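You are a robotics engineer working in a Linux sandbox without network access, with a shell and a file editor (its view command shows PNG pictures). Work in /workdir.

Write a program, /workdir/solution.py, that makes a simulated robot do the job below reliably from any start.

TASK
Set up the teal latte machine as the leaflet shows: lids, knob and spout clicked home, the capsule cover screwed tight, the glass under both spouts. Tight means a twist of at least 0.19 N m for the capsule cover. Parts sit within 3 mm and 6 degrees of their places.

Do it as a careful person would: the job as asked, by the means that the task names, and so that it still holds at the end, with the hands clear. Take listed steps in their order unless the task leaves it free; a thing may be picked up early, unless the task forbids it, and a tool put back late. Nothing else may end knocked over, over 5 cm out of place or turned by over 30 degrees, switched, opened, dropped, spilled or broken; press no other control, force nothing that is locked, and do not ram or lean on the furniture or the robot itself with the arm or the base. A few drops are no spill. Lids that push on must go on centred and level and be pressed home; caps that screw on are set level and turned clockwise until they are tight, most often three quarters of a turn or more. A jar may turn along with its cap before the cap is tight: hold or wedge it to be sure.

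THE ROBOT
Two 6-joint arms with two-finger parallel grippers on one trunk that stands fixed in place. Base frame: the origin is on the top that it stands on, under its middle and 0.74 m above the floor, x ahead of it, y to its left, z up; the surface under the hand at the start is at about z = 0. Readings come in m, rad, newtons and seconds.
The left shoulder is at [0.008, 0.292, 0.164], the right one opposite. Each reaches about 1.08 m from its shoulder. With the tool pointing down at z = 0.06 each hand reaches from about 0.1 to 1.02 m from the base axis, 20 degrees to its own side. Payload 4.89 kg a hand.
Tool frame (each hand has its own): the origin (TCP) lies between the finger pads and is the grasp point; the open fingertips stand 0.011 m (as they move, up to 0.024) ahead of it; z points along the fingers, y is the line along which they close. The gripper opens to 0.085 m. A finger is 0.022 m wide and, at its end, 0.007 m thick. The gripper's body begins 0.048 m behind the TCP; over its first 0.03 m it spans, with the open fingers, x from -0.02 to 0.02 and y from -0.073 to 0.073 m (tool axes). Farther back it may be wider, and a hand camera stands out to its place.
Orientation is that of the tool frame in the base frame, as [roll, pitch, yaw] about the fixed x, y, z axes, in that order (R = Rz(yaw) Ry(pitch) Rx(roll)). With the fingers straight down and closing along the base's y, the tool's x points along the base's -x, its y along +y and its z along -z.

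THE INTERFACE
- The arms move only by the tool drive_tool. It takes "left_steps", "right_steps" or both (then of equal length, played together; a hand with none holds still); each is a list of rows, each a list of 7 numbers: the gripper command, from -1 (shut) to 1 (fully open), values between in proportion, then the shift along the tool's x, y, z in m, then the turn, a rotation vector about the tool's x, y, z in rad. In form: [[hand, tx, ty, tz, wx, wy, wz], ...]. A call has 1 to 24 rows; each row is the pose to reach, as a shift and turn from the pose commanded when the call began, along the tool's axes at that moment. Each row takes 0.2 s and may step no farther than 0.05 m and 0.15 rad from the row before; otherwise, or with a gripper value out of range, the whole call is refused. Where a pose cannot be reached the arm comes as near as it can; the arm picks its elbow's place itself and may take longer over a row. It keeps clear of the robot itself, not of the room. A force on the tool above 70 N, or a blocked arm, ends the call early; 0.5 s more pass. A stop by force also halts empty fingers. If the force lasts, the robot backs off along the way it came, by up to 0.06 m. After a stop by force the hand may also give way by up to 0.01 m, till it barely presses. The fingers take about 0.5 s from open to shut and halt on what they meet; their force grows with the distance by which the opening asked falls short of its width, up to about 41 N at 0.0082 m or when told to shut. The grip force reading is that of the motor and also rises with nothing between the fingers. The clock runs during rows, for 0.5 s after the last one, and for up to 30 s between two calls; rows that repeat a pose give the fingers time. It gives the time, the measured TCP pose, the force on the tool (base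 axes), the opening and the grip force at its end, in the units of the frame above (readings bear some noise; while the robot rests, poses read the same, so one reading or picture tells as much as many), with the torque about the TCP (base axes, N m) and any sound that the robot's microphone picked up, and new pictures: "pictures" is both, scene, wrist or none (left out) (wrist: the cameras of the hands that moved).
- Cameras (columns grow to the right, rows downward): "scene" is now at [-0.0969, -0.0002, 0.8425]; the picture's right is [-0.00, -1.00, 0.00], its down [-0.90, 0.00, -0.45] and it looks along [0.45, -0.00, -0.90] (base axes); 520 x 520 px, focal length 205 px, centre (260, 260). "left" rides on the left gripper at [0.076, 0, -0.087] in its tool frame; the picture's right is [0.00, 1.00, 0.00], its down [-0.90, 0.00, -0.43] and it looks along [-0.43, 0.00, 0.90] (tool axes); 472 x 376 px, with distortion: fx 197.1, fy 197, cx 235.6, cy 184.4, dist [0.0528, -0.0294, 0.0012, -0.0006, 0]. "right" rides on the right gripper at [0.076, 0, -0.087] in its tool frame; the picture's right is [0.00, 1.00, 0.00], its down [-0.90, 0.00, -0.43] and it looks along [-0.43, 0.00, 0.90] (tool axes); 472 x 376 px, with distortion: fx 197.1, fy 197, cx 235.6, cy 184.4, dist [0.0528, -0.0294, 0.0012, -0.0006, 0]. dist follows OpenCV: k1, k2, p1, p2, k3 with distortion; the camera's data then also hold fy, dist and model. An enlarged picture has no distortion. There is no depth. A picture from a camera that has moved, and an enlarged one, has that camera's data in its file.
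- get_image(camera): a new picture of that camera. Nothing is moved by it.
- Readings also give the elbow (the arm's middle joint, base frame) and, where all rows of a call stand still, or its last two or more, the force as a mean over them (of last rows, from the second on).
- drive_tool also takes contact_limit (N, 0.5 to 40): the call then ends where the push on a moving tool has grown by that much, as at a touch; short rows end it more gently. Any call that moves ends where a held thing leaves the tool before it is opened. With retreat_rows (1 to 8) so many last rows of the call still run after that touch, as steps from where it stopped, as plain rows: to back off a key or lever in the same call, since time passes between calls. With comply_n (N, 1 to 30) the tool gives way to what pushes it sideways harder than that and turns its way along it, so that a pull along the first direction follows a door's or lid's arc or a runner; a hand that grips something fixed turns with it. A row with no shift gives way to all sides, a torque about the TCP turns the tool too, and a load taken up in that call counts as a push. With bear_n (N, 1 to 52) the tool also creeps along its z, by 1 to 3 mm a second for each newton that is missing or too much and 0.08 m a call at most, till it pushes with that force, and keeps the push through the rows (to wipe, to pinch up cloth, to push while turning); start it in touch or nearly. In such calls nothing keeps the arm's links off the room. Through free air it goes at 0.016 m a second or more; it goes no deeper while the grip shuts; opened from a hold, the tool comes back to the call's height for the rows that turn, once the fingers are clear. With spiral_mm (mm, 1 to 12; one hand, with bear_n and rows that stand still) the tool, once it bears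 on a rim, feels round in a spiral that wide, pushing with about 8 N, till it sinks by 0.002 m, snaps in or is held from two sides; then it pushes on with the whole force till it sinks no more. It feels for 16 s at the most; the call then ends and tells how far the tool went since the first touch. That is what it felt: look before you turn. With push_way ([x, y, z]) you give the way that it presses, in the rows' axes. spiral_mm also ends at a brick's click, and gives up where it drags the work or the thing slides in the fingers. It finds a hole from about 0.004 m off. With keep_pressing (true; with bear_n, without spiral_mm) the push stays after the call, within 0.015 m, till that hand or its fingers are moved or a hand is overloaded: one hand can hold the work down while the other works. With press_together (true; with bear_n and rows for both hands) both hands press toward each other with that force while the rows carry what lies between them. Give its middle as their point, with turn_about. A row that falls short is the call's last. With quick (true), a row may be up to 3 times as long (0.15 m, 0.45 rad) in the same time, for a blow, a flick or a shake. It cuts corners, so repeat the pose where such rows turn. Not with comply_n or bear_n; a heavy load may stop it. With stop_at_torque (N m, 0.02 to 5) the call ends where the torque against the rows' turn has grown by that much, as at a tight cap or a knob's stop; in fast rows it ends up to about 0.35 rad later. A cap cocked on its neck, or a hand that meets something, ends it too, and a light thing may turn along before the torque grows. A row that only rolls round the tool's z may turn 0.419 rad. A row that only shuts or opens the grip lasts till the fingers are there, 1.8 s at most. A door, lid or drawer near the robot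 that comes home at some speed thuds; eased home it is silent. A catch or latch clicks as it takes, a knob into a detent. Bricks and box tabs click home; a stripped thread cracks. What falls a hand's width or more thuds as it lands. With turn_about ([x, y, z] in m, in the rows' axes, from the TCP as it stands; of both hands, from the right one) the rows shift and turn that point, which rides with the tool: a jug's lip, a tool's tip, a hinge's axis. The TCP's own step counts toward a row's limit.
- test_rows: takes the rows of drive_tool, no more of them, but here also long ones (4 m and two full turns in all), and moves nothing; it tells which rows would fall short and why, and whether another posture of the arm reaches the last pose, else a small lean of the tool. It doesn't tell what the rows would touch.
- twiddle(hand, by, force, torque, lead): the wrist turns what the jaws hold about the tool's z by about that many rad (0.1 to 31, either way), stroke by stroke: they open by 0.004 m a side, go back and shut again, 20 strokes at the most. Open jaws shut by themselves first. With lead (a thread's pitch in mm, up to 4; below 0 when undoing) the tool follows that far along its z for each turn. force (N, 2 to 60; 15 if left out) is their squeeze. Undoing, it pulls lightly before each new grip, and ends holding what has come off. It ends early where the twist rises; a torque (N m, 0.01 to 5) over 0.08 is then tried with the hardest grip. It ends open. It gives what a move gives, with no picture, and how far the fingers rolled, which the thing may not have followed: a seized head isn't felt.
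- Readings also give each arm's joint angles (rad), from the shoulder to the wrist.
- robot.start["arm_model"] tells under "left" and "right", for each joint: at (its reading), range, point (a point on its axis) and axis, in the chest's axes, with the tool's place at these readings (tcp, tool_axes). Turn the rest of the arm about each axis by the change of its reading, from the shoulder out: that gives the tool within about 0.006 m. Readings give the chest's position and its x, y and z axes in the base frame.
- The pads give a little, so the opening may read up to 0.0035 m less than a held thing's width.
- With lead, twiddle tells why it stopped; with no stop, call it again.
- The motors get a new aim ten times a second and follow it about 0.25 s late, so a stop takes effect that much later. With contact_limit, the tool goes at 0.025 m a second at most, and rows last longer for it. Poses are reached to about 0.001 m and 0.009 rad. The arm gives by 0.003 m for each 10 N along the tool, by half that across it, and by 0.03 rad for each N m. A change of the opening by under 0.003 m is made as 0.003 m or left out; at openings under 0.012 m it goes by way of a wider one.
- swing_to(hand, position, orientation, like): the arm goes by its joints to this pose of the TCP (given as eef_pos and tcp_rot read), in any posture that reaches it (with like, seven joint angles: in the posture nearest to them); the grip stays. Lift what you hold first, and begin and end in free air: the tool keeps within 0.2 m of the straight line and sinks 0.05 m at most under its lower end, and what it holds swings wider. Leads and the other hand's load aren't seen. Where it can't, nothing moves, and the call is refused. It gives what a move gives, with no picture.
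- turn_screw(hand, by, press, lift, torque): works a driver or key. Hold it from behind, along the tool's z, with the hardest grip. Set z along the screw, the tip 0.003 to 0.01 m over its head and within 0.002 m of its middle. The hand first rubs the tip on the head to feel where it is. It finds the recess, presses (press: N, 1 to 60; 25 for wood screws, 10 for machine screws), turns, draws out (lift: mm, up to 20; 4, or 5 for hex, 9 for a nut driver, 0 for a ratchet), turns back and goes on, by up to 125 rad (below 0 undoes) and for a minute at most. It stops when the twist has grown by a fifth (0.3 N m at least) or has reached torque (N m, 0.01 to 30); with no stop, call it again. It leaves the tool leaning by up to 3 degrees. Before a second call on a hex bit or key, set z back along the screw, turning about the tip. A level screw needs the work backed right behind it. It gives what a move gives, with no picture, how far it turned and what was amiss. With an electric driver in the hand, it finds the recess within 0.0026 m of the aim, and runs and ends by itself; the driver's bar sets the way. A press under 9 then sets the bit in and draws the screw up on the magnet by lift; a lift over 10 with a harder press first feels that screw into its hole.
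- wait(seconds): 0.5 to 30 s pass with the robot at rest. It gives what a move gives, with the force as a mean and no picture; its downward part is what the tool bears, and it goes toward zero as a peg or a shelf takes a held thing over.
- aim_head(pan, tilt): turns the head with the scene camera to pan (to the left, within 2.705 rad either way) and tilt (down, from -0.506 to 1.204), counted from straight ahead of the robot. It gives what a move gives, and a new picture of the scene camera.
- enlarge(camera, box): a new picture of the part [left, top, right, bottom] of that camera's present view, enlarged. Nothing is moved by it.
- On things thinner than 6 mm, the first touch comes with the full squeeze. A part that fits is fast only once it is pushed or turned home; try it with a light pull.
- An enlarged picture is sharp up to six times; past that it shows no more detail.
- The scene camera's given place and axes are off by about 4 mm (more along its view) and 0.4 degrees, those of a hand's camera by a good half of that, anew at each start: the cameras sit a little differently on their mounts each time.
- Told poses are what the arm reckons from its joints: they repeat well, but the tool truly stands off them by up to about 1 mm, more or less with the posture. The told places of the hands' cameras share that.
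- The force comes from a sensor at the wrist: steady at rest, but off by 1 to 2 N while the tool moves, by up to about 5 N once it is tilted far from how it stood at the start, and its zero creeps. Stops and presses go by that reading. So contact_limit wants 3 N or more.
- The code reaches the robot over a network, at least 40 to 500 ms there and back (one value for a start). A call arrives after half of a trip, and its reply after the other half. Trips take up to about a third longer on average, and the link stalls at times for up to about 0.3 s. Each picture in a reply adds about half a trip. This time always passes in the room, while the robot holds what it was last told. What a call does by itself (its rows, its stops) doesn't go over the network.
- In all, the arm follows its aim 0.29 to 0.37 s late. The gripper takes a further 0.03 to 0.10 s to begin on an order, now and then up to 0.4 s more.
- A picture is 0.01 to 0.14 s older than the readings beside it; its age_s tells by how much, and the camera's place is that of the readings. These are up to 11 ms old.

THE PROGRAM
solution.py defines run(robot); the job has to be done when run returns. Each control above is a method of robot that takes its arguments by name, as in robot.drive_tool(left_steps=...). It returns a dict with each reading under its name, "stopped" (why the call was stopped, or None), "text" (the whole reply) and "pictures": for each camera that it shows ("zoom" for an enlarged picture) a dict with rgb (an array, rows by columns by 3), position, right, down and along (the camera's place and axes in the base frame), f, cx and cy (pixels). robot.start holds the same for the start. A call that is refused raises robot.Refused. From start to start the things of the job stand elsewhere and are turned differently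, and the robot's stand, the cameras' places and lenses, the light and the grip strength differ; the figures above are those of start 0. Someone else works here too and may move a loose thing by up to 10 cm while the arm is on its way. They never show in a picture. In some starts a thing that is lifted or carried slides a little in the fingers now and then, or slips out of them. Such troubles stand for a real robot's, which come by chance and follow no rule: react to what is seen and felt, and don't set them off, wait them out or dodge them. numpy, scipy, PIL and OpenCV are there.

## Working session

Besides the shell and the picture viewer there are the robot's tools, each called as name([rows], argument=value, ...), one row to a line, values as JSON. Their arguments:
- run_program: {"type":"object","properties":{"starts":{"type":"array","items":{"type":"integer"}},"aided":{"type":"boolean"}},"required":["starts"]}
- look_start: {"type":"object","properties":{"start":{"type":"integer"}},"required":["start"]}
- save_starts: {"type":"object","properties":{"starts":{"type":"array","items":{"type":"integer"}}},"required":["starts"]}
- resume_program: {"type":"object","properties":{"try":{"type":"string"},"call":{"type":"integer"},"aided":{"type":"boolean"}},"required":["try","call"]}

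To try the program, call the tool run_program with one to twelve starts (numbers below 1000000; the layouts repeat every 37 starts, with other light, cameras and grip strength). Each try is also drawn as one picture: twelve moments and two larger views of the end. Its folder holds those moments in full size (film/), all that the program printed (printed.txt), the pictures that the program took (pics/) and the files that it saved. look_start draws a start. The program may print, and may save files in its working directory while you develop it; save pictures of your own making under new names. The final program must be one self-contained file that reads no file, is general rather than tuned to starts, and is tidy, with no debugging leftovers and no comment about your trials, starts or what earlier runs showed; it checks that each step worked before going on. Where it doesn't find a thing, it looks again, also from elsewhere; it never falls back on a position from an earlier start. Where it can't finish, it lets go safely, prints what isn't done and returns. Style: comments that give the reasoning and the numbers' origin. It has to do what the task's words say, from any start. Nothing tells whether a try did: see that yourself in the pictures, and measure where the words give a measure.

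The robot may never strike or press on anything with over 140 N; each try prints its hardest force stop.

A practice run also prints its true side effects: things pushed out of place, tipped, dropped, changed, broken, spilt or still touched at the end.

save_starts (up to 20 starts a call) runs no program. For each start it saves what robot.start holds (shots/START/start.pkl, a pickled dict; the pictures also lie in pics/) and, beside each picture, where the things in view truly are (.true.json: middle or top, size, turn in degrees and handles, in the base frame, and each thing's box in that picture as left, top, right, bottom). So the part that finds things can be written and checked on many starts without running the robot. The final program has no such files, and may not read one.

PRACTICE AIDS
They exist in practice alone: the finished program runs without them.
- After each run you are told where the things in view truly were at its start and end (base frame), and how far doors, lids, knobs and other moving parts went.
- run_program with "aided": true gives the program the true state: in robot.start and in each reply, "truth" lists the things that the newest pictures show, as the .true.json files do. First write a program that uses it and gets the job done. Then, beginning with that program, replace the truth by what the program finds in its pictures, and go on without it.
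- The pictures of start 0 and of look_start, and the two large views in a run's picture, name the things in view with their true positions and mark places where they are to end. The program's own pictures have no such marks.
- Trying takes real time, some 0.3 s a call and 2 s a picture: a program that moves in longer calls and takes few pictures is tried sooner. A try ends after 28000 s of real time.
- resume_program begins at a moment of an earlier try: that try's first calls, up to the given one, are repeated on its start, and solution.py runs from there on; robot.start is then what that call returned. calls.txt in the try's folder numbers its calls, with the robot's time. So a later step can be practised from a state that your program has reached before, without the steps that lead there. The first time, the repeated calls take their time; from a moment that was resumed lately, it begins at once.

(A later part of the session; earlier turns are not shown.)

run_program(starts=[9,2,6], aided=true)

```text
start 9: the program ran to its end; ended at 1002 s after 511 calls; force stops 0; side effects: lm glass is still touched; picture: runs/008_start9/film.png
truly, at the start (base frame, m): teal latte machine middle [0.421, -0.066, 0.092], turned -90.0 degrees; small drip tray middle [0.142, 0.161, 0.012], turned -168.0 degrees; drip grid middle [0.252, -0.001, 0.007], turned -113.0 degrees; tall water tank middle [0.398, 0.177, 0.07], turned -93.0 degrees; purple coffee capsule middle [0.259, -0.126, 0.013], turned 157.0 degrees; short milk container middle [0.49, -0.362, 0.048], turned -57.0 degrees; suction tube middle [0.24, -0.307, 0.069], turned -106.0 degrees; latte glass middle [0.308, 0.164, 0.038], turned -48.0 degrees; water tank lid middle [0.533,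 0.257, 0.013], turned 139.0 degrees; capsule cover middle [0.12, -0.108, 0.023], turned 82.0 degrees; frothing lid middle [0.355, -0.293, 0.015], turned 88.0 degrees; froth knob middle [0.141, -0.011, 0.011], turned -64.0 degrees; milk spout middle [0.26, -0.237, 0.038], turned -106.0 degrees; leaflet middle [0.624, -0.07, 0.233], turned -90.0 degrees; letter d middle [0.443, -0.546, 0.038], turned -90.0 degrees; letter e middle [0.443, -0.592, 0.038], turned -90.0 degrees
truly, at the end (base frame, m): teal latte machine middle [0.42, -0.066, 0.092], turned -90.0 degrees; small drip tray middle [0.375, -0.069, 0.02], turned 90.0 degrees; drip grid middle [0.375, -0.068, 0.033], turned -90.0 degrees; tall water tank middle [0.441, 0.026, 0.082], turned -90.0 degrees; short milk container middle [0.376, -0.16, 0.06], turned -90.0 degrees; suction tube middle [0.38, -0.174, 0.083], turned -106.0 degrees; latte glass middle [0.298, -0.07, 0.157], turned 73.0 degrees; water tank lid middle [0.441, 0.026, 0.159], turned 90.0 degrees; capsule cover middle [0.445, -0.069, 0.198], turned -24.0 degrees; frothing lid middle [0.376, -0.16, 0.116], turned -90.0 degrees; froth knob middle [0.38, -0.174, 0.142], turned 164.0 degrees; milk spout middle [0.363, -0.11, 0.134], turned -90.0 degrees; drying block middle [0.253, -0.262, 0.018], turned -106.0 degrees; leaflet middle [0.624, -0.07, 0.233], turned -90.0 degrees
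as it was taken.
#483 == back_off
#484 == put glass [left cost 2.4 tilt -60 w 52]
    #486 fit glass met 0.15 moved [ -0.1   -0.15 -24.2 ] [-0.02  0.01 -0.01] vs truth [ -2.36   1.   -28.43] -0.0
the glass does not sit in the fingers as it was taken.
#486 == back_off
#487 == put glass [left cost 2.4 tilt -60 w 52]
    #489 fit glass met 0.15 moved [ -0.08   0.26 -19.86] [-0.04  0.   -0.01] vs truth [ -2.79   1.82 -24.15] -0.0
the glass does not sit in the fingers as it was taken.
#489 == back_off
#490 == put glass [left cost 2.4 tilt -60 w 52]
    #492 fit glass met 0.16 moved [ -0.16   0.13 -19.46] [-0.02  0.   -0.  ] vs truth [ -3.45   1.5  -23.21] -0.0
the glass does not sit in the fingers as it was taken.
#492 == back_off
#493 == put glass [left cost 2.4 tilt -60 w 52]
    #495 fit glass met 0.15 moved [ -0.08   0.01 -19.03] [-0.11  0.01 -0.01] vs truth [ -2.7    0.97 -23.31] -0.0
the glass does not sit in the fingers as it was taken.
#495 == back_off
#496 == put glass [left cost 2.4 tilt -60 w 52]
    #498 fit glass met 0.14 moved [ 0.    0.26 -2.48] [ 0.23 -0.03  0.01] vs truth [-3.02  1.62 -6.55] 0.0
the glass does not sit in the fingers as it was taken.
#498 == back_off
#499 == put glass [left cost 2.4 tilt -60 w 52]
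    #501 fit glass met 0.15 moved [ -0.2    0.13 -19.94] [ 0.03  0.   -0.01] vs truth [ -3.24   1.   -23.95] 0.0
the glass does not sit in the fingers as it was taken.
#501 == back_off
#502 == put glass [left cost 2.4 tilt -60 w 52]
    #504 fit glass met 0.16 moved [ -0.     0.14 -21.53] [-0.02  0.    0.  ] vs truth [ -3.44   1.41 -25.43] 0.0
the glass does not sit in the fingers as it was taken.
#504 == back_off
#505 == put glass [left cost 2.4 tilt -60 w 52]
    #507 fit glass met 0.15 moved [ -0.21   0.1  -19.31] [-0.   -0.01 -0.  ] vs truth [ -2.8    1.32 -23.89] -0.0
the glass does not sit in the fingers as it was taken.
#507 == back_off
#508 == put glass [left cost 2.4 tilt -60 w 52]
    #510 fit glass met 0.16 moved [ -0.04   0.13 -21.04] [ 0.1  -0.04  0.  ] vs truth [ -2.32   1.28 -27.11] -0.0
the glass does not sit in the fingers as it was taken.
#510 == back_off
Traceback (most recent call last):
  File "solution.py", line 1587, in run
    try: Job(robot).work()
         ~~~~~~~~~~~~~~~^^
  File "solution.py", line 1468, in work
    self.install(part)
    ~~~~~~~~~~~~^^^^^^
  File "solution.py", line 1463, in install
    raise Trouble(f'the {part.name} could not be fitted')
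<run_path>.Trouble: the glass could not be fitted

start 2: the program ran to its end; ended at 760 s after 388 calls; force stops 0; side effects: lm knob is still touched; picture: runs/008_start2/film.png
truly, at the start (base frame, m): teal latte machine middle [0.357, 0.035, 0.092], turned -91.0 degrees; small drip tray middle [0.186, 0.398, 0.012], turned -25.0 degrees; drip grid middle [0.174, 0.046, 0.007], turned -155.0 degrees; tall water tank middle [0.413, 0.285, 0.07], turned 167.0 degrees; purple coffee capsule middle [0.182, -0.101, 0.013], turned 102.0 degrees; short milk container middle [0.379, -0.23, 0.048], turned 174.0 degrees; suction tube middle [0.296, -0.272, 0.069], turned -84.0 degrees; latte glass middle [0.074, 0.236, 0.038], turned 91.0 degrees; water tank lid middle [0.36, 0.414, 0.013], turned 68.0 degrees; capsule cover middle [0.193, 0.187, 0.023], turned 152.0 degrees; frothing lid middle [0.143, -0.241, 0.015], turned 161.0 degrees; froth knob middle [0.39, -0.349, 0.011], turned -83.0 degrees; milk spout middle [0.288, -0.2, 0.038], turned -84.0 degrees; leaflet middle [0.579, 0.031, 0.233], turned -90.0 degrees; letter d middle [0.393, -0.446, 0.038], turned -90.0 degrees; letter e middle [0.393, -0.492, 0.038], turned -90.0 degrees
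truly, at the end (base frame, m): teal latte machine middle [0.356, 0.035, 0.092], turned -91.0 degrees; small drip tray middle [0.309, 0.033, 0.02], turned -92.0 degrees; drip grid middle [0.309, 0.033, 0.033], turned 88.0 degrees; tall water tank middle [0.379, 0.126, 0.082], turned 89.0 degrees; short milk container middle [0.31, -0.058, 0.06], turned 89.0 degrees; suction tube middle [0.306, -0.043, 0.083], turned -17.0 degrees; latte glass middle [0.074, 0.236, 0.038], turned 91.0 degrees; water tank lid middle [0.379, 0.126, 0.159], turned -91.0 degrees; capsule cover middle [0.381, 0.031, 0.198], turned 7.0 degrees; frothing lid middle [0.31, -0.058, 0.116], turned 88.0 degrees; froth knob middle [0.307, -0.046, 0.196], turned 44.0 degrees; milk spout middle [0.288, -0.2, 0.038], turned -84.0 degrees; drying block middle [0.291, -0.226, 0.018], turned -84.0 degrees; leaflet middle [0.579, 0.031, 0.233], turned -90.0 degrees; letter h middle [0.337, -0.446, 0.038], turned -90.0 degrees; letter d middle [0.393, -0.446, 0.038], turned -90.0 degrees
04 -22.13] [-0.   -0.05 -0.  ] vs truth [  0.47   0.63 -26.51] -0.0
the froth knob does not sit in the fingers as it was taken.
#380 == back_off
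#380 == put froth knob [right cost 3.0 tilt 0 w 28]
    #381 fit froth knob met 0.32 moved [  0.07  -0.07 -21.86] [-0.01 -0.11 -0.  ] vs truth [  0.51  -0.4  -26.24] -0.0
the froth knob does not sit in the fingers as it was taken.
#381 == back_off
#381 == put froth knob [right cost 3.0 tilt 0 w 28]
    #382 fit froth knob met 0.33 moved [  0.36  -0.46 -21.87] [-0.03  0.03  0.  ] vs truth [  0.79   0.21 -26.24] -0.0
the froth knob does not sit in the fingers as it was taken.
#382 == back_off
#382 == put froth knob [right cost 3.0 tilt 0 w 28]
    #383 fit froth knob met 0.33 moved [  0.36  -0.46 -22.07] [-0.03  0.03  0.  ] vs truth [  0.79   0.22 -26.45] 0.0
the froth knob does not sit in the fingers as it was taken.
#383 == back_off
#383 == put froth knob [right cost 3.0 tilt 0 w 28]
    #384 fit froth knob met 0.33 moved [  0.07  -0.07 -22.  ] [-0.   -0.09 -0.  ] vs truth [  0.5    0.61 -26.38] 0.0
the froth knob does not sit in the fingers as it was taken.
#384 == back_off
#384 == put froth knob [right cost 3.0 tilt 0 w 28]
    #385 fit froth knob met 0.32 moved [  0.32  -0.44 -21.86] [-0.02  0.04  0.  ] vs truth [  0.76   0.23 -26.23] 0.0
the froth knob does not sit in the fingers as it was taken.
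#385 == back_off
#385 == put froth knob [right cost 3.0 tilt 0 w 28]
    #386 fit froth knob met 0.33 moved [  0.53  -0.34 -22.62] [-0.04 -0.09  0.  ] vs truth [  0.97  -0.67 -27.  ] -0.0
the froth knob does not sit in the fingers as it was taken.
#386 == back_off
#386 == put froth knob [right cost 3.0 tilt 0 w 28]
    #387 fit froth knob met 0.32 moved [  0.08  -0.09 -21.97] [-0.01 -0.09 -0.  ] vs truth [  0.52  -0.42 -26.34] -0.0
the froth knob does not sit in the fingers as it was taken.
#387 == back_off
#387 == put froth knob [right cost 3.0 tilt 0 w 28]
    #388 fit froth knob met 0.31 moved [  0.07  -0.1  -22.01] [-0.01 -0.06  0.  ] vs truth [  0.51  -0.42 -26.39] -0.0
the froth knob does not sit in the fingers as it was taken.
#388 == back_off
Traceback (most recent call last):
  File "solution.py", line 1587, in run
    try: Job(robot).work()
         ~~~~~~~~~~~~~~~^^
  File "solution.py", line 1468, in work
    self.install(part)
    ~~~~~~~~~~~~^^^^^^
  File "solution.py", line 1463, in install
    raise Trouble(f'the {part.name} could not be fitted')
<run_path>.Trouble: the froth knob could not be fitted

start 6: the program ran to its end; ended at 608 s after 354 calls; force stops 0; side effects: lm knob is still touched; picture: runs/008_start6/film.png
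truly, at the start (base frame, m): teal latte machine middle [0.395, 0.083, 0.092], turned -90.0 degrees; small drip tray middle [0.231, 0.304, 0.012], turned 171.0 degrees; drip grid middle [0.216, 0.191, 0.007], turned -106.0 degrees; tall water tank middle [0.4, 0.317, 0.07], turned 168.0 degrees; purple coffee capsule middle [0.206, -0.183, 0.013], turned 61.0 degrees; short milk container middle [0.438, -0.155, 0.048], turned 18.0 degrees; suction tube middle [0.308, -0.223, 0.069], turned -81.0 degrees; latte glass middle [0.239, 0.1, 0.038], turned 100.0 degrees; water tank lid middle [0.476, 0.439, 0.013], turned 4.0 degrees; capsule cover middle [0.154, 0.083, 0.023], turned 56.0 degrees; frothing lid middle [0.156, -0.03, 0.015], turned 43.0 degrees; froth knob middle [0.376, -0.26, 0.011], turned 161.0 degrees; milk spout middle [0.297, -0.151, 0.038], turned -81.0 degrees; leaflet middle [0.624, 0.08, 0.233], turned -90.0 degrees; letter d middle [0.443, -0.396, 0.038], turned -90.0 degrees; letter h middle [0.387, -0.396, 0.038], turned -90.0 degrees
truly, at the end (base frame, m): teal latte machine middle [0.395, 0.083, 0.092], turned -90.0 degrees; small drip tray middle [0.349, 0.08, 0.02], turned 90.0 degrees; drip grid middle [0.349, 0.079, 0.033], turned -90.0 degrees; tall water tank middle [0.416, 0.173, 0.082], turned 89.0 degrees; short milk container middle [0.35, -0.012, 0.06], turned 89.0 degrees; suction tube middle [0.347, 0.002, 0.083], turned -15.0 degrees; latte glass middle [0.521, -0.26, 0.038], turned 15.0 degrees; water tank lid middle [0.416, 0.173, 0.159], turned -91.0 degrees; capsule cover middle [0.42, 0.08, 0.198], turned -159.0 degrees; frothing lid middle [0.35, -0.012, 0.116], turned 89.0 degrees; froth knob middle [0.346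, 0.003, 0.197], turned 117.0 degrees; milk spout middle [0.297, -0.151, 0.038], turned -81.0 degrees; drying block middle [0.301, -0.177, 0.018], turned -81.0 degrees; leaflet middle [0.624, 0.08, 0.233], turned -90.0 degrees; letter h middle [0.387, -0.396, 0.038], turned -90.0 degrees; letter d middle [0.443, -0.396, 0.038], turned -90.0 degrees
ed [  0.4    0.   -22.18] [-0.02  0.04  0.  ] vs truth [  0.62   0.13 -26.79] -0.0
the froth knob does not sit in the fingers as it was taken.
#346 == back_off
#346 == put froth knob [left cost 2.6 tilt 0 w 28]
    #347 fit froth knob met 0.30 moved [  0.37   0.08 -21.47] [0.   0.07 0.  ] vs truth [  0.58   0.21 -26.08] -0.0
the froth knob does not sit in the fingers as it was taken.
#347 == back_off
#347 == put froth knob [left cost 2.6 tilt 0 w 28]
    #348 fit froth knob met 0.32 moved [  0.37   0.12 -21.54] [-0.01  0.01  0.  ] vs truth [  0.58   0.24 -26.15] -0.0
the froth knob does not sit in the fingers as it was taken.
#348 == back_off
#348 == put froth knob [left cost 2.6 tilt 0 w 28]
    #349 fit froth knob met 0.34 moved [  0.4    0.03 -22.24] [-0.02  0.02  0.  ] vs truth [  0.61   0.16 -26.85] 0.0
the froth knob does not sit in the fingers as it was taken.
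#349 == back_off
#349 == put froth knob [left cost 2.6 tilt 0 w 28]
    #350 fit froth knob met 0.30 moved [  0.32   0.09 -21.49] [0.   0.03 0.  ] vs truth [  0.53   0.22 -26.1 ] -0.0
the froth knob does not sit in the fingers as it was taken.
#350 == back_off
#350 == put froth knob [left cost 2.6 tilt 0 w 28]
    #351 fit froth knob met 0.32 moved [  0.41   0.12 -21.6 ] [-0.02 -0.01 -0.  ] vs truth [  0.62   0.25 -26.21] -0.0
the froth knob does not sit in the fingers as it was taken.
#351 == back_off
#351 == put froth knob [left cost 2.6 tilt 0 w 28]
    #352 fit froth knob met 0.31 moved [  0.41   0.16 -21.57] [-0.02 -0.04  0.  ] vs truth [  0.62   0.29 -26.18] -0.0
the froth knob does not sit in the fingers as it was taken.
#352 == back_off
#352 == put froth knob [left cost 2.6 tilt 0 w 28]
    #353 fit froth knob met 0.32 moved [  0.36   0.11 -21.58] [-0.01 -0.01  0.  ] vs truth [  0.57   0.24 -26.19] -0.0
the froth knob does not sit in the fingers as it was taken.
#353 == back_off
#353 == put froth knob [left cost 2.6 tilt 0 w 28]
    #354 fit froth knob met 0.33 moved [ -0.08  -0.14 -22.07] [0.03 0.09 0.  ] vs truth [  0.13  -0.02 -26.68] -0.0
the froth knob does not sit in the fingers as it was taken.
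#354 == back_off
Traceback (most recent call last):
  File "solution.py", line 1587, in run
    try: Job(robot).work()
         ~~~~~~~~~~~~~~~^^
  File "solution.py", line 1468, in work
    self.install(part)
    ~~~~~~~~~~~~^^^^^^
  File "solution.py", line 1463, in install
    raise Trouble(f'the {part.name} could not be fitted')
<run_path>.Trouble: the froth knob could not be fitted
```

```bash
cd /workdir; head -n 150 runs/008_start9/printed.txt | cut -c1-210
```

```text
#9 == calibrate left
mount [ 0.63 -2.94 -4.48] [-0.19  0.08  0.23] machine [419.68 -65.28  -0.28] -89.91726039078513
#34 == calibrate right
mount [-1.1  -0.33 -1.87] [-0.15 -0.24 -0.06] machine [420.73 -65.59  -0.54] -90.01060407872806
missing []
#65 == take drip tray [right cost 4.2 tilt 12 w 56]
    #68 fit drip tray met 0.85 moved [ 0.52 -0.39  0.31] [-0.03 -0.    0.12] vs truth [ 0.52 -0.39  0.31] 0.1
    #71 fit drip tray met 0.85 moved [ 0.1  -0.37 -0.22] [0.05 0.01 0.04] vs truth [ 0.62 -0.76  0.09] 0.2
    #74 fit drip tray met 0.84 moved [-0.34 -0.03  0.1 ] [ 0.02  0.01 -0.22] vs truth [ 0.81 -1.31  0.25] -0.1
#74 == put drip tray [right cost 4.2 tilt 12 w 56]
    #76 fit drip tray met 0.61 moved [-0.16  0.27 -2.67] [0.8  0.03 0.09] vs truth [-1.55 -0.36  1.96] -0.3
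    #77 fit machine met 0.66 moved [-0.22 -0.31  0.09] [0.03 0.02 0.17] vs truth [-0.49  0.1  -0.45] 0.2
    #77 fit machine socket met 0.95 moved [-0.02 -0.02 -0.  ] [ 0.    0.   -0.01] vs truth [-0.52  0.08 -0.45] 0.2
    #83 t=120 drive_tool right p=[315.3 -69.6  39.2] F=[-0.7  0.1  0.4] M=[ 0.  -0.1  0. ] w=56.0 ff=34.7 stopped in row 19 (right hand): TOUCH
    drip tray: load - goal [ 0.1  -0.24  1.7 ] F=[-0.7  0.1  0.4]
#85 == slide_tray right
    #93 fit drip tray met 0.65 moved [0.02 0.63 0.92] [-0.28 -0.28  0.13] vs truth [-2.48  0.52  0.53] 0.3
#93 == take drip grid [right cost 3.4 tilt 26 w 56]
    #96 fit drip grid met 0.86 moved [-0.21 -0.3  -0.35] [0.02 0.   0.38] vs truth [-0.21 -0.3  -0.35] 0.4
    #99 fit drip grid met 0.80 moved [0.12 0.01 0.16] [ 0.05 -0.    0.24] vs truth [-0.1  -0.29 -0.19] 0.6
    #102 fit drip grid met 0.85 moved [ 0.09 -0.13  0.13] [-0.05  0.01 -0.03] vs truth [-0.88  0.1   0.24] -0.4
#102 == put drip grid [right cost 3.4 tilt 26 w 56]
    #104 fit drip grid met 0.91 moved [0.05 0.03 0.07] [-0.32  0.01  0.04] vs truth [-0.99  0.14  0.38] -0.0
    #105 fit drip tray met 0.66 moved [ 0.05 -0.22  0.  ] [0.   0.01 0.23] vs truth [-2.21  0.2  -0.43] 0.2
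    #105 fit drip tray socket met 0.80 moved [ 0.02  0.04 -0.  ] [0.   0.   0.01] vs truth [-2.19  0.24 -0.43] 0.2
    #111 t=177 drive_tool right p=[341.2 -69.   54.9] F=[-0.8  0.6  0.8] M=[-0.1  -0.09 -0.04] w=56.0 ff=35.0 stopped in row 11 (right hand): TOUCH
    drip grid: load - goal [0.34 0.   0.51] F=[-0.8  0.6  0.8]
    #115 fit drip grid met 0.88 moved [ 1.32  0.05 -0.21] [ 0.26  0.12 -0.13] vs truth [ 0.17  0.31 -0.65] 0.1
#115 == take water tank [left cost 1.5 tilt 0 w 54]
    #119 fit water tank met 0.68 moved [-0.88 -0.56 -0.76] [-0.   -0.22 -0.04] vs truth [-0.88 -0.56 -0.76] -0.0
    #122 fit water tank met 0.61 moved [0.16 0.39 0.42] [-0.01 -0.03  0.19] vs truth [-0.72 -0.17 -0.34] 0.2
    #125 fit water tank met 0.62 moved [-0.93  0.12  0.2 ] [-0.47 -0.03 -0.25] vs truth [-1.43  0.08  0.16] 0.4
#125 == put water tank [left cost 1.5 tilt 0 w 54]
    #127 fit water tank met 0.73 moved [ 0.84 -0.11  0.02] [ 0.4  -0.03 -0.2 ] vs truth [-0.13  0.64  0.18] -0.2
    #128 fit machine met 0.61 moved [-1.08 -0.05 -0.19] [-0.01  0.    0.08] vs truth [-1.35  0.37 -0.73] 0.1
    #128 fit machine socket met 0.45 moved [ 0.41  0.04 -0.  ] [-0.   -0.   -0.03] vs truth [-0.94  0.41 -0.73] 0.0
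    #134 t=223 drive_tool left p=[439.6  25.1 139.7] F=[0.2 0.2 0.8] M=[-0.03 -0.02  0.03] w=54.0 ff=35.6 stopped in row 17 (left hand): TOUCH
    water tank: load - goal [ 0.12 -0.35 -0.03] F=[0.2 0.2 0.8]
    #138 fit water tank met 0.80 moved [ 0.11 -1.34 -0.56] [ 0.08 -0.5   0.29] vs truth [-0.32 -0.95 -0.37] -0.6
#138 == take tank lid [left cost 1.1 tilt 0 w 12]
    #141 fit tank lid met 0.90 moved [-0.68 -0.01  0.22] [-0.01  0.03 -0.22] vs truth [-0.68 -0.01  0.22] -0.2
    #144 fit tank lid met 0.70 moved [ 1.29 -0.76  0.02] [-0.   -0.    0.14] vs truth [ 0.61 -0.77  0.25] -0.1
    #149 fit tank lid met 0.87 moved [ 0.11  0.24 -0.29] [ 0.01 -1.05 -0.38] vs truth [ 0.34 -1.66  0.36] 0.1
#149 == put tank lid [left cost 1.1 tilt 0 w 12]
    #151 fit tank lid met 0.77 moved [-0.01  1.05 -1.56] [-0.03 -0.53  0.14] vs truth [-0.38 -0.82 -0.6 ] -0.1
    #152 fit water tank met 0.59 moved [-1.22 -0.77 -0.04] [ 0.02 -0.14  0.26] vs truth [-0.44 -0.36  0.34] -0.7
    #152 fit water tank socket met 0.72 moved [-0.15  0.6  -0.  ] [ 0.   -0.    0.01] vs truth [-0.59  0.24  0.33] -0.7
    #158 t=266 drive_tool left p=[439.6  25.6 185.5] F=[-0.7 -1.4  1.2] M=[ 0.2  -0.09  0.01] w=12.0 ff=37.7 stopped in row 12 (left hand): TOUCH
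    tank lid: load - goal [ 0.35  0.06 -0.03] F=[-0.7 -1.4  1.2]
    #159 t=268 drive_tool left p=[439.8  25.4 185. ] F=[-1.4 -0.8  6.9] M=[0.32 0.01 0.04] w=12.0 ff=37.8 
    #160 t=270 drive_tool left p=[440.   25.2 184.4] F=[-2.8  0.  12.4] M=[0.34 0.06 0.06] w=12.0 ff=38.0 
    #161 t=272 drive_tool left p=[440.3  25.  184.3] F=[-4.   0.6 19. ] M=[ 0.48 -0.01  0.04] w=12.0 ff=37.8 
    #162 t=274 drive_tool left p=[440.5  24.8 183.5] F=[-4.5  1.9 23.8] M=[0.37 0.08 0.05] w=12.0 ff=37.8 heard: snap
    #163 t=276 drive_tool left p=[440.3  25.2 183.7] F=[-0.3  0.2  0.7] M=[ 0.19 -0.13  0.01] w=12.0 ff=37.8 
    tank lid: load - goal [ 0.9  -0.3  -1.83] F=[-0.3  0.2  0.7]
    #167 fit tank lid met 0.88 moved [0.81 0.68 1.34] [ 0.19 -0.25 -0.17] vs truth [-0.54  0.3   1.68] 0.1
#167 == take capsule [right cost 1.3 tilt 0 w 26]
    #171 fit capsule met 0.82 moved [-0.12  0.09 -0.02] [-0.01  0.   -0.02] vs truth [-0.12  0.09 -0.02] 0.0
    #174 fit capsule met 0.80 moved [-0.1  -0.09 -0.11] [-0.01  0.   -0.11] vs truth [-0.23  0.   -0.12] -0.0
    #181 fit capsule met 0.86 moved [ 0.23  0.32 -0.18] [-0.65  0.39 -0.  ] vs truth [-0.4   0.23 -0.2 ] 0.0
#181 == put capsule [right cost 1.3 tilt 0 w 26]
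    #183 fit capsule met 0.89 moved [ 0.1   0.11 -3.59] [-0.37  0.23  0.  ] vs truth [-0.47 -0.63  0.3 ] -0.0
    #184 fit machine met 0.71 moved [-0.54 -0.28  0.68] [0.01 0.01 0.2 ] vs truth [-0.82  0.13  0.14] 0.2
    #184 fit machine socket met 0.90 moved [0.2  0.09 0.  ] [ 0.  0. -0.] vs truth [-0.61  0.23  0.14] 0.2
    #190 t=328 drive_tool right p=[446.5 -68.8 212.6] F=[-0.1  0.   0.2] M=[0.   0.   0.01] w=25.2 ff=19.0 stopped in row 13 (right hand): TOUCH
    capsule: load - goal [ 0.42  0.24 -0.29] F=[-0.1  0.   0.2]
    #194 fit capsule met 0.87 moved [-0.22 -0.31  0.79] [-0.54  0.38  0.01] vs truth [-1.27 -0.94  0.88] -0.0
#194 == take capsule cover [left cost 2.3 tilt 0 w 55]
    #198 fit capsule cover met 0.87 moved [-0.61  1.01 -0.66] [ 0.01 -0.01 -0.42] vs truth [-0.61  1.01 -0.66] -0.4
    #201 fit capsule cover met 0.87 moved [ 0.18 -0.28 -0.26] [0.   0.   0.07] vs truth [-0.43  0.74 -0.91] -0.3
    #204 fit capsule cover met 0.86 moved [-0.04  0.01 -0.04] [ 0.12 -0.08 -0.01] vs truth [ 0.11  0.85 -0.66] -0.3
#204 == put capsule cover [left cost 2.3 tilt 0 w 55]
    #206 fit capsule cover met 0.84 moved [-0.09  0.04 -0.03] [-0.07 -0.15  0.08] vs truth [-0.39 -0.05 -0.39] 0.3
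    #207 fit machine met 0.73 moved [-1.3   0.24  1.17] [ 0.07 -0.05  0.21] vs truth [-1.57  0.66  0.63] 0.2
    #207 fit machine socket met 0.90 moved [ 0.09  0.07 -0.  ] [-0. -0.  0.] vs truth [-1.48  0.73  0.63] 0.2
    #213 t=374 drive_tool left p=[444.9 -67.7 211. ] F=[ 1.1 -1.6  0.8] M=[ 0.01 -0.09  0.02] w=54.4 ff=34.1 stopped in row 8 (left hand): TOUCH
    capsule cover: load - goal [ 0.44 -0.08  3.41] F=[ 1.1 -1.6  0.8]
#213 == screw left 
    #214 t=404 twiddle left p=[445.1 -68.1 208.8] F=[-0.2  0.  -0.2] M=[ 0.03 -0.05  0.02] w=68.4 ff=0.1 fingers rolled: 6.301 | strokes: 4
    #215 t=430 twiddle left p=[445.3 -68.3 208.3] F=[-0.2 -0.2  0.6] M=[ 0.04 -0.04  0.03] w=68.0 ff=0.2 fingers rolled: 2.81 | strokes: 4 | stopped: the twist at the wrist rose to the torque asked for
    #219 fit capsule cover met 0.68 moved [-0.17  0.45 -1.17] [-0.4  -0.66  1.03] vs truth [-0.27  1.49 -0.57] -4.8
#219 == take milk container [right cost 2.6 tilt 15 w 54]
    #223 fit milk container met 0.66 moved [-0.69 -0.49 -1.12] [0.01 0.05 0.32] vs truth [-0.69 -0.49 -1.12] 0.3
    #226 fit milk container met 0.63 moved [-0.2   0.13  0.44] [-0.06  0.    0.07] vs truth [-0.9  -0.36 -0.68] 0.4
    #231 fit milk container met 0.64 moved [0.04 0.06 0.28] [ 0.43  0.31 -0.  ] vs truth [ 0.09  0.11 -0.47] 0.4
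#231 == put milk container [right cost 2.6 tilt 15 w 54]
    #233 fit milk container met 0.58 moved [ 0.12  0.03 -0.03] [-0.09  0.2   0.33] vs truth [0.07 0.63 0.24] 0.5
    #234 fit machine met 0.74 moved [ 0.03 -0.2   0.35] [ 0.01  0.   -0.06] vs truth [ 0.76  0.21 -0.19] -0.1
    #234 fit machine socket met 0.75 moved [-0.03 -0.02  0.  ] [-0.   -0.    0.01] vs truth [ 0.72  0.2  -0.19] -0.1
    #240 t=479 drive_tool right p=[ 375.8 -165.3   97.3] F=[-0.4 -0.3  0.4] M=[ 0.11 -0.12 -0.03] w=54.0 ff=35.1 stopped in row 16 (right hand): TOUCH
    milk container: load - goal [ 0.23  0.55 -1.09] F=[-0.4 -0.3  0.4]
    #244 fit milk container met 0.60 moved [ 0.05  0.18 -2.12] [ 0.18 -1.12 -0.13] vs truth [ 0.71  0.43 -1.19] -0.2
#244 == take frothing lid [right cost 2.5 tilt 0 w 55]
    #247 fit frothing lid met 0.91 moved [-0.6  -0.51 -0.05] [-0.   -0.03 -0.4 ] vs truth [-0.6  -0.51 -0.05] -0.4
    #250 fit frothing lid met 0.90 moved [ 0.05 -0.07 -0.02] [ 0.   -0.02 -0.08] vs truth [-0.55 -0.57 -0.07] -0.5
    #256 fit frothing lid met 0.92 moved [-0.55  0.02  0.39] [-0.05 -0.06 -0.03] vs truth [-0.52 -0.81  0.52] -0.5
#256 == put frothing lid [right cost 2.5 tilt 0 w 55]
    #259 fit frothing lid met 0.90 moved [-0.09  0.09 -7.25] [-0.13  0.09  0.04] vs truth [0.51 0.21 0.66] -0.1
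    #260 fit milk container met 0.74 moved [-0.03  0.15 -0.03] [-0.   -0.   -0.03] vs truth [0.71 0.58 0.57] -0.0
    #260 fit milk container socket met 0.71 moved [ 0.03 -0.01 -0.  ] [-0. -0. -0.] vs truth [0.74 0.57 0.57] -0.0
    #266 t=527 drive_tool right p=[ 376.6 -160.7  138.6] F=[-0.9  0.3  0.8] M=[-0.06 -0.1   0.  ] w=54.8 ff=35.6 stopped in row 10 (right hand): TOUCH
    frothing lid: load - goal [ 0.78 -0.28  0.7 ] F=[-0.9  0.3  0.8]
    #267 t=529 drive_tool right p=[ 376.8 -160.7  138.3] F=[-1.9 -0.2  8. ] M=[-0.1  -0.01 -0.03] w=54.8 ff=35.7 
    #268 t=531 drive_tool right p=[ 377.1 -160.4  138.1] F=[-3.5 -0.9 15.6] M=[-0.11  0.02 -0.03] w=54.8 ff=35.6 
    #269 t=533 drive_tool right p=[ 376.7 -160.3  137.4] F=[-4.9 -0.9 19.6] M=[-0.21  0.08 -0.01] w=54.8 ff=36.0 heard: snap
    #270 t=535 drive_tool right p=[ 376.6 -160.5  137.6] F=[-1.  -0.5  1.1] M=[-0.08 -0.06  0.  ] w=54.8 ff=35.5 
    frothing lid: load - goal [ 0.78 -0.15 -0.3 ] F=[-1.  -0.5  1.1]
    #274 fit frothing lid met 0.93 moved [ 0.08 -0.16 -0.95] [-0.37 -0.23 -0.13] vs truth [ 0.02  0.45 -0.39] -0.2
#274 == take suction tube [right cost 1.8 tilt 0 w 16]
    #277 fit suction tube met 0.90 moved [-0.09 -0.26  0.16] [ 0.11 -0.11  0.07] vs truth [-0.09 -0.26  0.16] 0.0
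    #280 fit suction tube met 0.87 moved [-0.3  -0.22  0.2 ] [-0.11 -0.11  0.03] vs truth [-0.39 -0.48  0.36] 0.0
    #283 fit suction tube met 0.83 moved [0.04 0.38 0.07] [0.07 0.16 0.  ] vs truth [-0.15 -0.1   0.23] 0.0
#283 == put suction tube [right cost 1.8 tilt 0 w 16]
    #285 fit suction tube met 0.78 moved [ 0.05 -0.04  0.1 ] [0.04 0.02 0.  ] vs truth [0.51 0.25 0.32] 0.0
    #286 fit frothing lid met 0.94 moved [ 0.18 -0.14 -0.32] [ 0.01  0.02 -0.15] vs truth [0.11 0.33 0.28] -0.2
    #286 fit frothing lid socket met 0.90 moved [ 0.05 -0.17  0.  ] [0. 0. 0.] vs truth [0.16 0.16 0.28] -0.2
    #295 t=593 drive_tool right p=[ 380.3 -175.8  158.1] F=[-0.5 -0.1  0.4] M=[ 0.02 -0.05  0.  ] w=15.6 ff=34.4 stopped in row 9 (right hand): TOUCH
    suction tube: load - goal [-0.35 -0.57  0.35] F=[-0.5 -0.1  0.4]
    #299 fit suction tube met 0.78 moved [-0.07 -0.23  0.08] [0.04 0.33 0.  ] vs truth [-0.1   0.91  0.36] -0.0
#299 == take froth knob [right cost 3.7 tilt 15 w 28]
    #302 fit froth knob met 0.95 moved [ 0.62 -0.17  0.18] [-0.01  0.01  0.01] vs truth [ 0.62 -0.17  0.18] -0.0
    #305 fit froth knob met 0.95 moved [ 0.28 -0.    0.14] [-0.01  0.01 -0.02] vs truth [ 0.9  -0.18  0.32] 0.0
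    #308 fit froth knob met 0.95 moved [-0.43 -0.45  0.1 ] [-0.17  0.31  0.01] vs truth [ 0.23 -0.48  0.83] -0.0
#308 == put froth knob [right cost 3.7 tilt 15 w 28]
    #311 fit froth knob met 0.94 moved [ 0.    0.06 -0.03] [-0.03  0.01 -0.  ] vs truth [-0.96  0.23  0.24] 0.0
    #312 fit suction tube met 0.78 moved [-0.33 -1.07 -0.1 ] [ 0.01  0.03 -0.  ] vs truth [-0.58  0.36  0.5 ] -0.0
    #312 fit suction tube socket met 0.85 moved [-0.04 -0.04  0.  ] [0. 0. 0.] vs truth [-0.62  0.32  0.5 ] 0.0
    #318 t=638 drive_tool right p=[ 373.9 -177.2  162.8] F=[-1.1  0.   1. ] M=[ 0.02 -0.14 -0.01] w=27.6 ff=36.7 stopped in row 16 (right hand): TOUCH
    froth knob: load - goal [-0.12  0.26  1.26] F=[-1.1  0.   1. ]
    #319 t=640 drive_tool right p=[ 373.7 -176.9  162.6] F=[-1.  -0.5  7.1] M=[ 0.03 -0.13 -0.01] w=27.6 ff=36.2 
    #320 t=642 drive_tool right p=[ 373.6 -177.4  162.4] F=[-0.6  0.5 13.9] M=[ 0.04 -0.2  -0.02] w=27.6 ff=36.3 
    #321 t=644 drive_tool right p=[ 373.9 -177.2  161. ] F=[-3.2  1.  19.1] M=[ 0.08 -0.2  -0.01] w=27.6 ff=36.5 heard: snap
    #322 t=646 drive_tool right p=[ 373.7 -177.6  161.3] F=[0.1 1.5 2.4] M=[ 0.19 -0.26  0.  ] w=27.6 ff=36.5 
    froth knob: load - goal [-0.14 -0.01 -0.2 ] F=[0.1 1.5 2.4]
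    #326 fit froth knob met 0.91 moved [-0.29  0.65  0.26] [-0.23  0.23  0.01] vs truth [-0.7  -0.03  0.76] 0.0
#326 == take milk spout [left cost 2.9 tilt 0 w 16]
    #330 fit milk spout met 0.91 moved [-0.64 -2.09  0.15] [-0.06  0.4  -0.09] vs truth [-0.64 -2.09  0.15] -0.1
    #333 fit milk spout met 0.90 moved [ 0.16 -0.35 -0.08] [0.05 0.18 0.31] vs truth [-0.48 -2.44  0.08] 0.2
    #339 fit milk spout met 0.88 moved [-0.3   0.17  0.04] [-0.02  0.24  0.24] vs truth [-0.98 -2.09  0.94] -0.5
#339 == put milk spout [left cost 2.9 tilt 0 w 16]
    #341 fit milk spout met 0.88 moved [-0.01  0.12  0.  ] [ 0.02  0.33 -0.01] vs truth [ 0.15 -1.41 -2.72] -0.3
    #342 fit frothing lid met 0.89 moved [-0.32  0.2  -0.28] [-0.01 -0.01 -0.1 ] vs truth [-0.39  0.67  0.32] -0.1
    #342 fit frothing lid socket met 0.92 moved [ 0.18 -0.01 -0.  ] [-0.  0. -0.] vs truth [-0.22  0.67  0.32] -0.1
    #348 t=694 drive_tool left p=[ 363.1 -133.4  167. ] F=[ 0.6 -0.7  1. ] M=[0.11 0.07 0.03] w=16.0 ff=34.7 stopped in row 7 (left hand): TOUCH
    #349 fit milk spout met 0.87 moved [ 0.03 -0.01 -0.16] [-0.01  0.27  0.  ] vs truth [-0.02 -1.75 -2.78] -0.3
    #356 t=707 drive_tool left p=[ 363.2 -133.5  167.2] F=[ 0.3 -0.4  0.9] M=[0.07 0.01 0.04] w=16.0 ff=33.9 stopped in row 8 (left hand): TOUCH
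    #357 fit milk spout met 0.87 moved [ 0.02  0.01 -0.11] [-0.01  0.28  0.04] vs truth [ 0.11 -1.18 -1.69] -0.3
    #364 t=720 drive_tool left p=[ 364.  -133.5  167.3] F=[ 0.9 -0.1  0.8] M=[0.03 0.07 0.04] w=16.0 ff=34.2 stopped in row 9 (left hand): TOUCH
    #365 fit milk spout met 0.88 moved [-0.02  0.   -0.16] [-0.01  0.26  0.04] vs truth [ 0.08 -1.22 -1.75] 0.1
    #372 t=733 drive_tool left p=[ 363.2 -133.   167.3] F=[ 0.4 -0.3  1. ] M=[0.05 0.02 0.02] w=16.0 ff=34.1 stopped in row 8 (left hand): TOUCH
```

```bash
cd /workdir && ls -la . src dev tools runs && wc -l src/*.py dev/*.py tools/*.py
```

```text
.:
total 120
drwxr-xr-x  9 agent agent  4096 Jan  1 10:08 .
drwxr-xr-x 22 root  root   4096 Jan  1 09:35 ..
drwxr-xr-x  2 agent agent  4096 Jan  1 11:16 dev
drwxr-xr-x  2 agent agent  4096 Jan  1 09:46 pics
drwxr-xr-x 11 agent agent  4096 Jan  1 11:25 runs
drwxr-xr-x 14 agent agent  4096 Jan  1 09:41 shots
-rw-r--r--  1 agent agent 80771 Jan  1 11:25 solution.py
drwxr-xr-x  2 agent agent  4096 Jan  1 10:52 src
drwxr-xr-x  3 agent agent  4096 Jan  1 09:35 start0
drwxr-xr-x  2 agent agent  4096 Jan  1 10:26 tools

dev:
total 116
drwxr-xr-x 2 agent agent 4096 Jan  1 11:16 .
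drwxr-xr-x 9 agent agent 4096 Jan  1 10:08 ..
-rw-r--r-- 1 agent agent 2105 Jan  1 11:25 aided.py
-rw-r--r-- 1 agent agent 1233 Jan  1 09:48 e1.py
-rw-r--r-- 1 agent agent 3240 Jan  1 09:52 e2.py
-rw-r--r-- 1 agent agent 2483 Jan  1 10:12 e3.py
-rw-r--r-- 1 agent agent 4557 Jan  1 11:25 log.py
-rw-r--r-- 1 agent agent 2911 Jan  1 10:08 m1.py
-rw-r--r-- 1 agent agent 2567 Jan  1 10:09 m2.py
-rw-r--r-- 1 agent agent 4090 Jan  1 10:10 m3.py
-rw-r--r-- 1 agent agent 1043 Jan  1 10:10 m4.py
-rw-r--r-- 1 agent agent 2190 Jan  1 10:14 m5.py
-rw-r--r-- 1 agent agent 1461 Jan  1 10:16 m6.py
-rw-r--r-- 1 agent agent  858 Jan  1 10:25 names.py
-rw-r--r-- 1 agent agent 2125 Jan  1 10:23 t1.py
-rw-r--r-- 1 agent agent 1332 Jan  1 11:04 t10.py
-rw-r--r-- 1 agent agent 1356 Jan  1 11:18 t11.py
-rw-r--r-- 1 agent agent 1429 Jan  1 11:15 t12.py
-rw-r--r-- 1 agent agent 1063 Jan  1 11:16 t13.py
-rw-r--r-- 1 agent agent 1582 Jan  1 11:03 t2.py
-rw-r--r-- 1 agent agent  778 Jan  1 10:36 t3.py
-rw-r--r-- 1 agent agent  836 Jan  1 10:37 t4.py
-rw-r--r-- 1 agent agent 1765 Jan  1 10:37 t5.py
-rw-r--r-- 1 agent agent  436 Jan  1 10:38 t6.py
-rw-r--r-- 1 agent agent  528 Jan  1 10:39 t7.py
-rw-r--r-- 1 agent agent 2033 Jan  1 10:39 t8.py
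-rw-r--r-- 1 agent agent  989 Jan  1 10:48 t9.py
-rw-r--r-- 1 agent agent 3222 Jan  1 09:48 xlib.py

runs:
total 44
drwxr-xr-x 11 agent agent 4096 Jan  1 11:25 .
drwxr-xr-x  9 agent agent 4096 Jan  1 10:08 ..
drwxr-xr-x  4 agent agent 4096 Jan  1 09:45 002_start5
drwxr-xr-x  4 agent agent 4096 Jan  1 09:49 003_start5
drwxr-xr-x  4 agent agent 4096 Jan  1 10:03 004_start5
drwxr-xr-x  4 agent agent 4096 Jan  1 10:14 005_start6
drwxr-xr-x  5 agent agent 4096 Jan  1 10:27 006_start9
drwxr-xr-x  5 agent agent 4096 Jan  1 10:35 007_start9
drwxr-xr-x  5 agent agent 4096 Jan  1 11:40 008_start2
drwxr-xr-x  5 agent agent 4096 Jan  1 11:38 008_start6
drwxr-xr-x  5 agent agent 4096 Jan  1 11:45 008_start9

src:
total 96
drwxr-xr-x 2 agent agent  4096 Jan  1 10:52 .
drwxr-xr-x 9 agent agent  4096 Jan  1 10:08 ..
-rw-r--r-- 1 agent agent  1744 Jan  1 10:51 a_geom.py
-rw-r--r-- 1 agent agent  6979 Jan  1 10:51 b_shape.py
-rw-r--r-- 1 agent agent 11359 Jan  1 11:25 c_kit.py
-rw-r--r-- 1 agent agent  8385 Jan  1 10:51 d_view.py
-rw-r--r-- 1 agent agent 12327 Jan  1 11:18 f_arm.py
-rw-r--r-- 1 agent agent  8148 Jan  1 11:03 g_cell.py
-rw-r--r-- 1 agent agent 11120 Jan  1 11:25 h_plan.py
-rw-r--r-- 1 agent agent 13189 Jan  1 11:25 i_job.py

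tools:
total 36
drwxr-xr-x 2 agent agent 4096 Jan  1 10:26 .
drwxr-xr-x 9 agent agent 4096 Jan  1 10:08 ..
-rw-r--r-- 1 agent agent  321 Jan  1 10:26 build.py
-rw-r--r-- 1 agent agent 1738 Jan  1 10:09 dims.py
-rw-r--r-- 1 agent agent 1803 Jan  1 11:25 dv.py
-rw-r--r-- 1 agent agent  257 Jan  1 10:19 layouts.py
-rw-r--r-- 1 agent agent  776 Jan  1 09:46 mont.py
-rw-r--r-- 1 agent agent  476 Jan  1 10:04 showlog.py
-rw-r--r-- 1 agent agent 2204 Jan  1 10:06 tri.py
    85 src/a_geom.py
   146 src/b_shape.py
   203 src/c_kit.py
   163 src/d_view.py
   224 src/f_arm.py
   172 src/g_cell.py
   213 src/h_plan.py
   264 src/i_job.py
    39 dev/aided.py
    24 dev/e1.py
    59 dev/e2.py
    36 dev/e3.py
    66 dev/log.py
    63 dev/m1.py
    39 dev/m2.py
    28 dev/m3.py
    14 dev/m4.py
    23 dev/m5.py
    20 dev/m6.py
    14 dev/names.py
    29 dev/t1.py
    23 dev/t10.py
    24 dev/t11.py
    20 dev/t12.py
    13 dev/t13.py
    28 dev/t2.py
    10 dev/t3.py
    13 dev/t4.py
    24 dev/t5.py
     6 dev/t6.py
     9 dev/t7.py
    21 dev/t8.py
    14 dev/t9.py
    60 dev/xlib.py
     5 tools/build.py
    30 tools/dims.py
    34 tools/dv.py
     7 tools/layouts.py
    16 tools/mont.py
    10 tools/showlog.py
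    28 tools/tri.py
  2319 total
```

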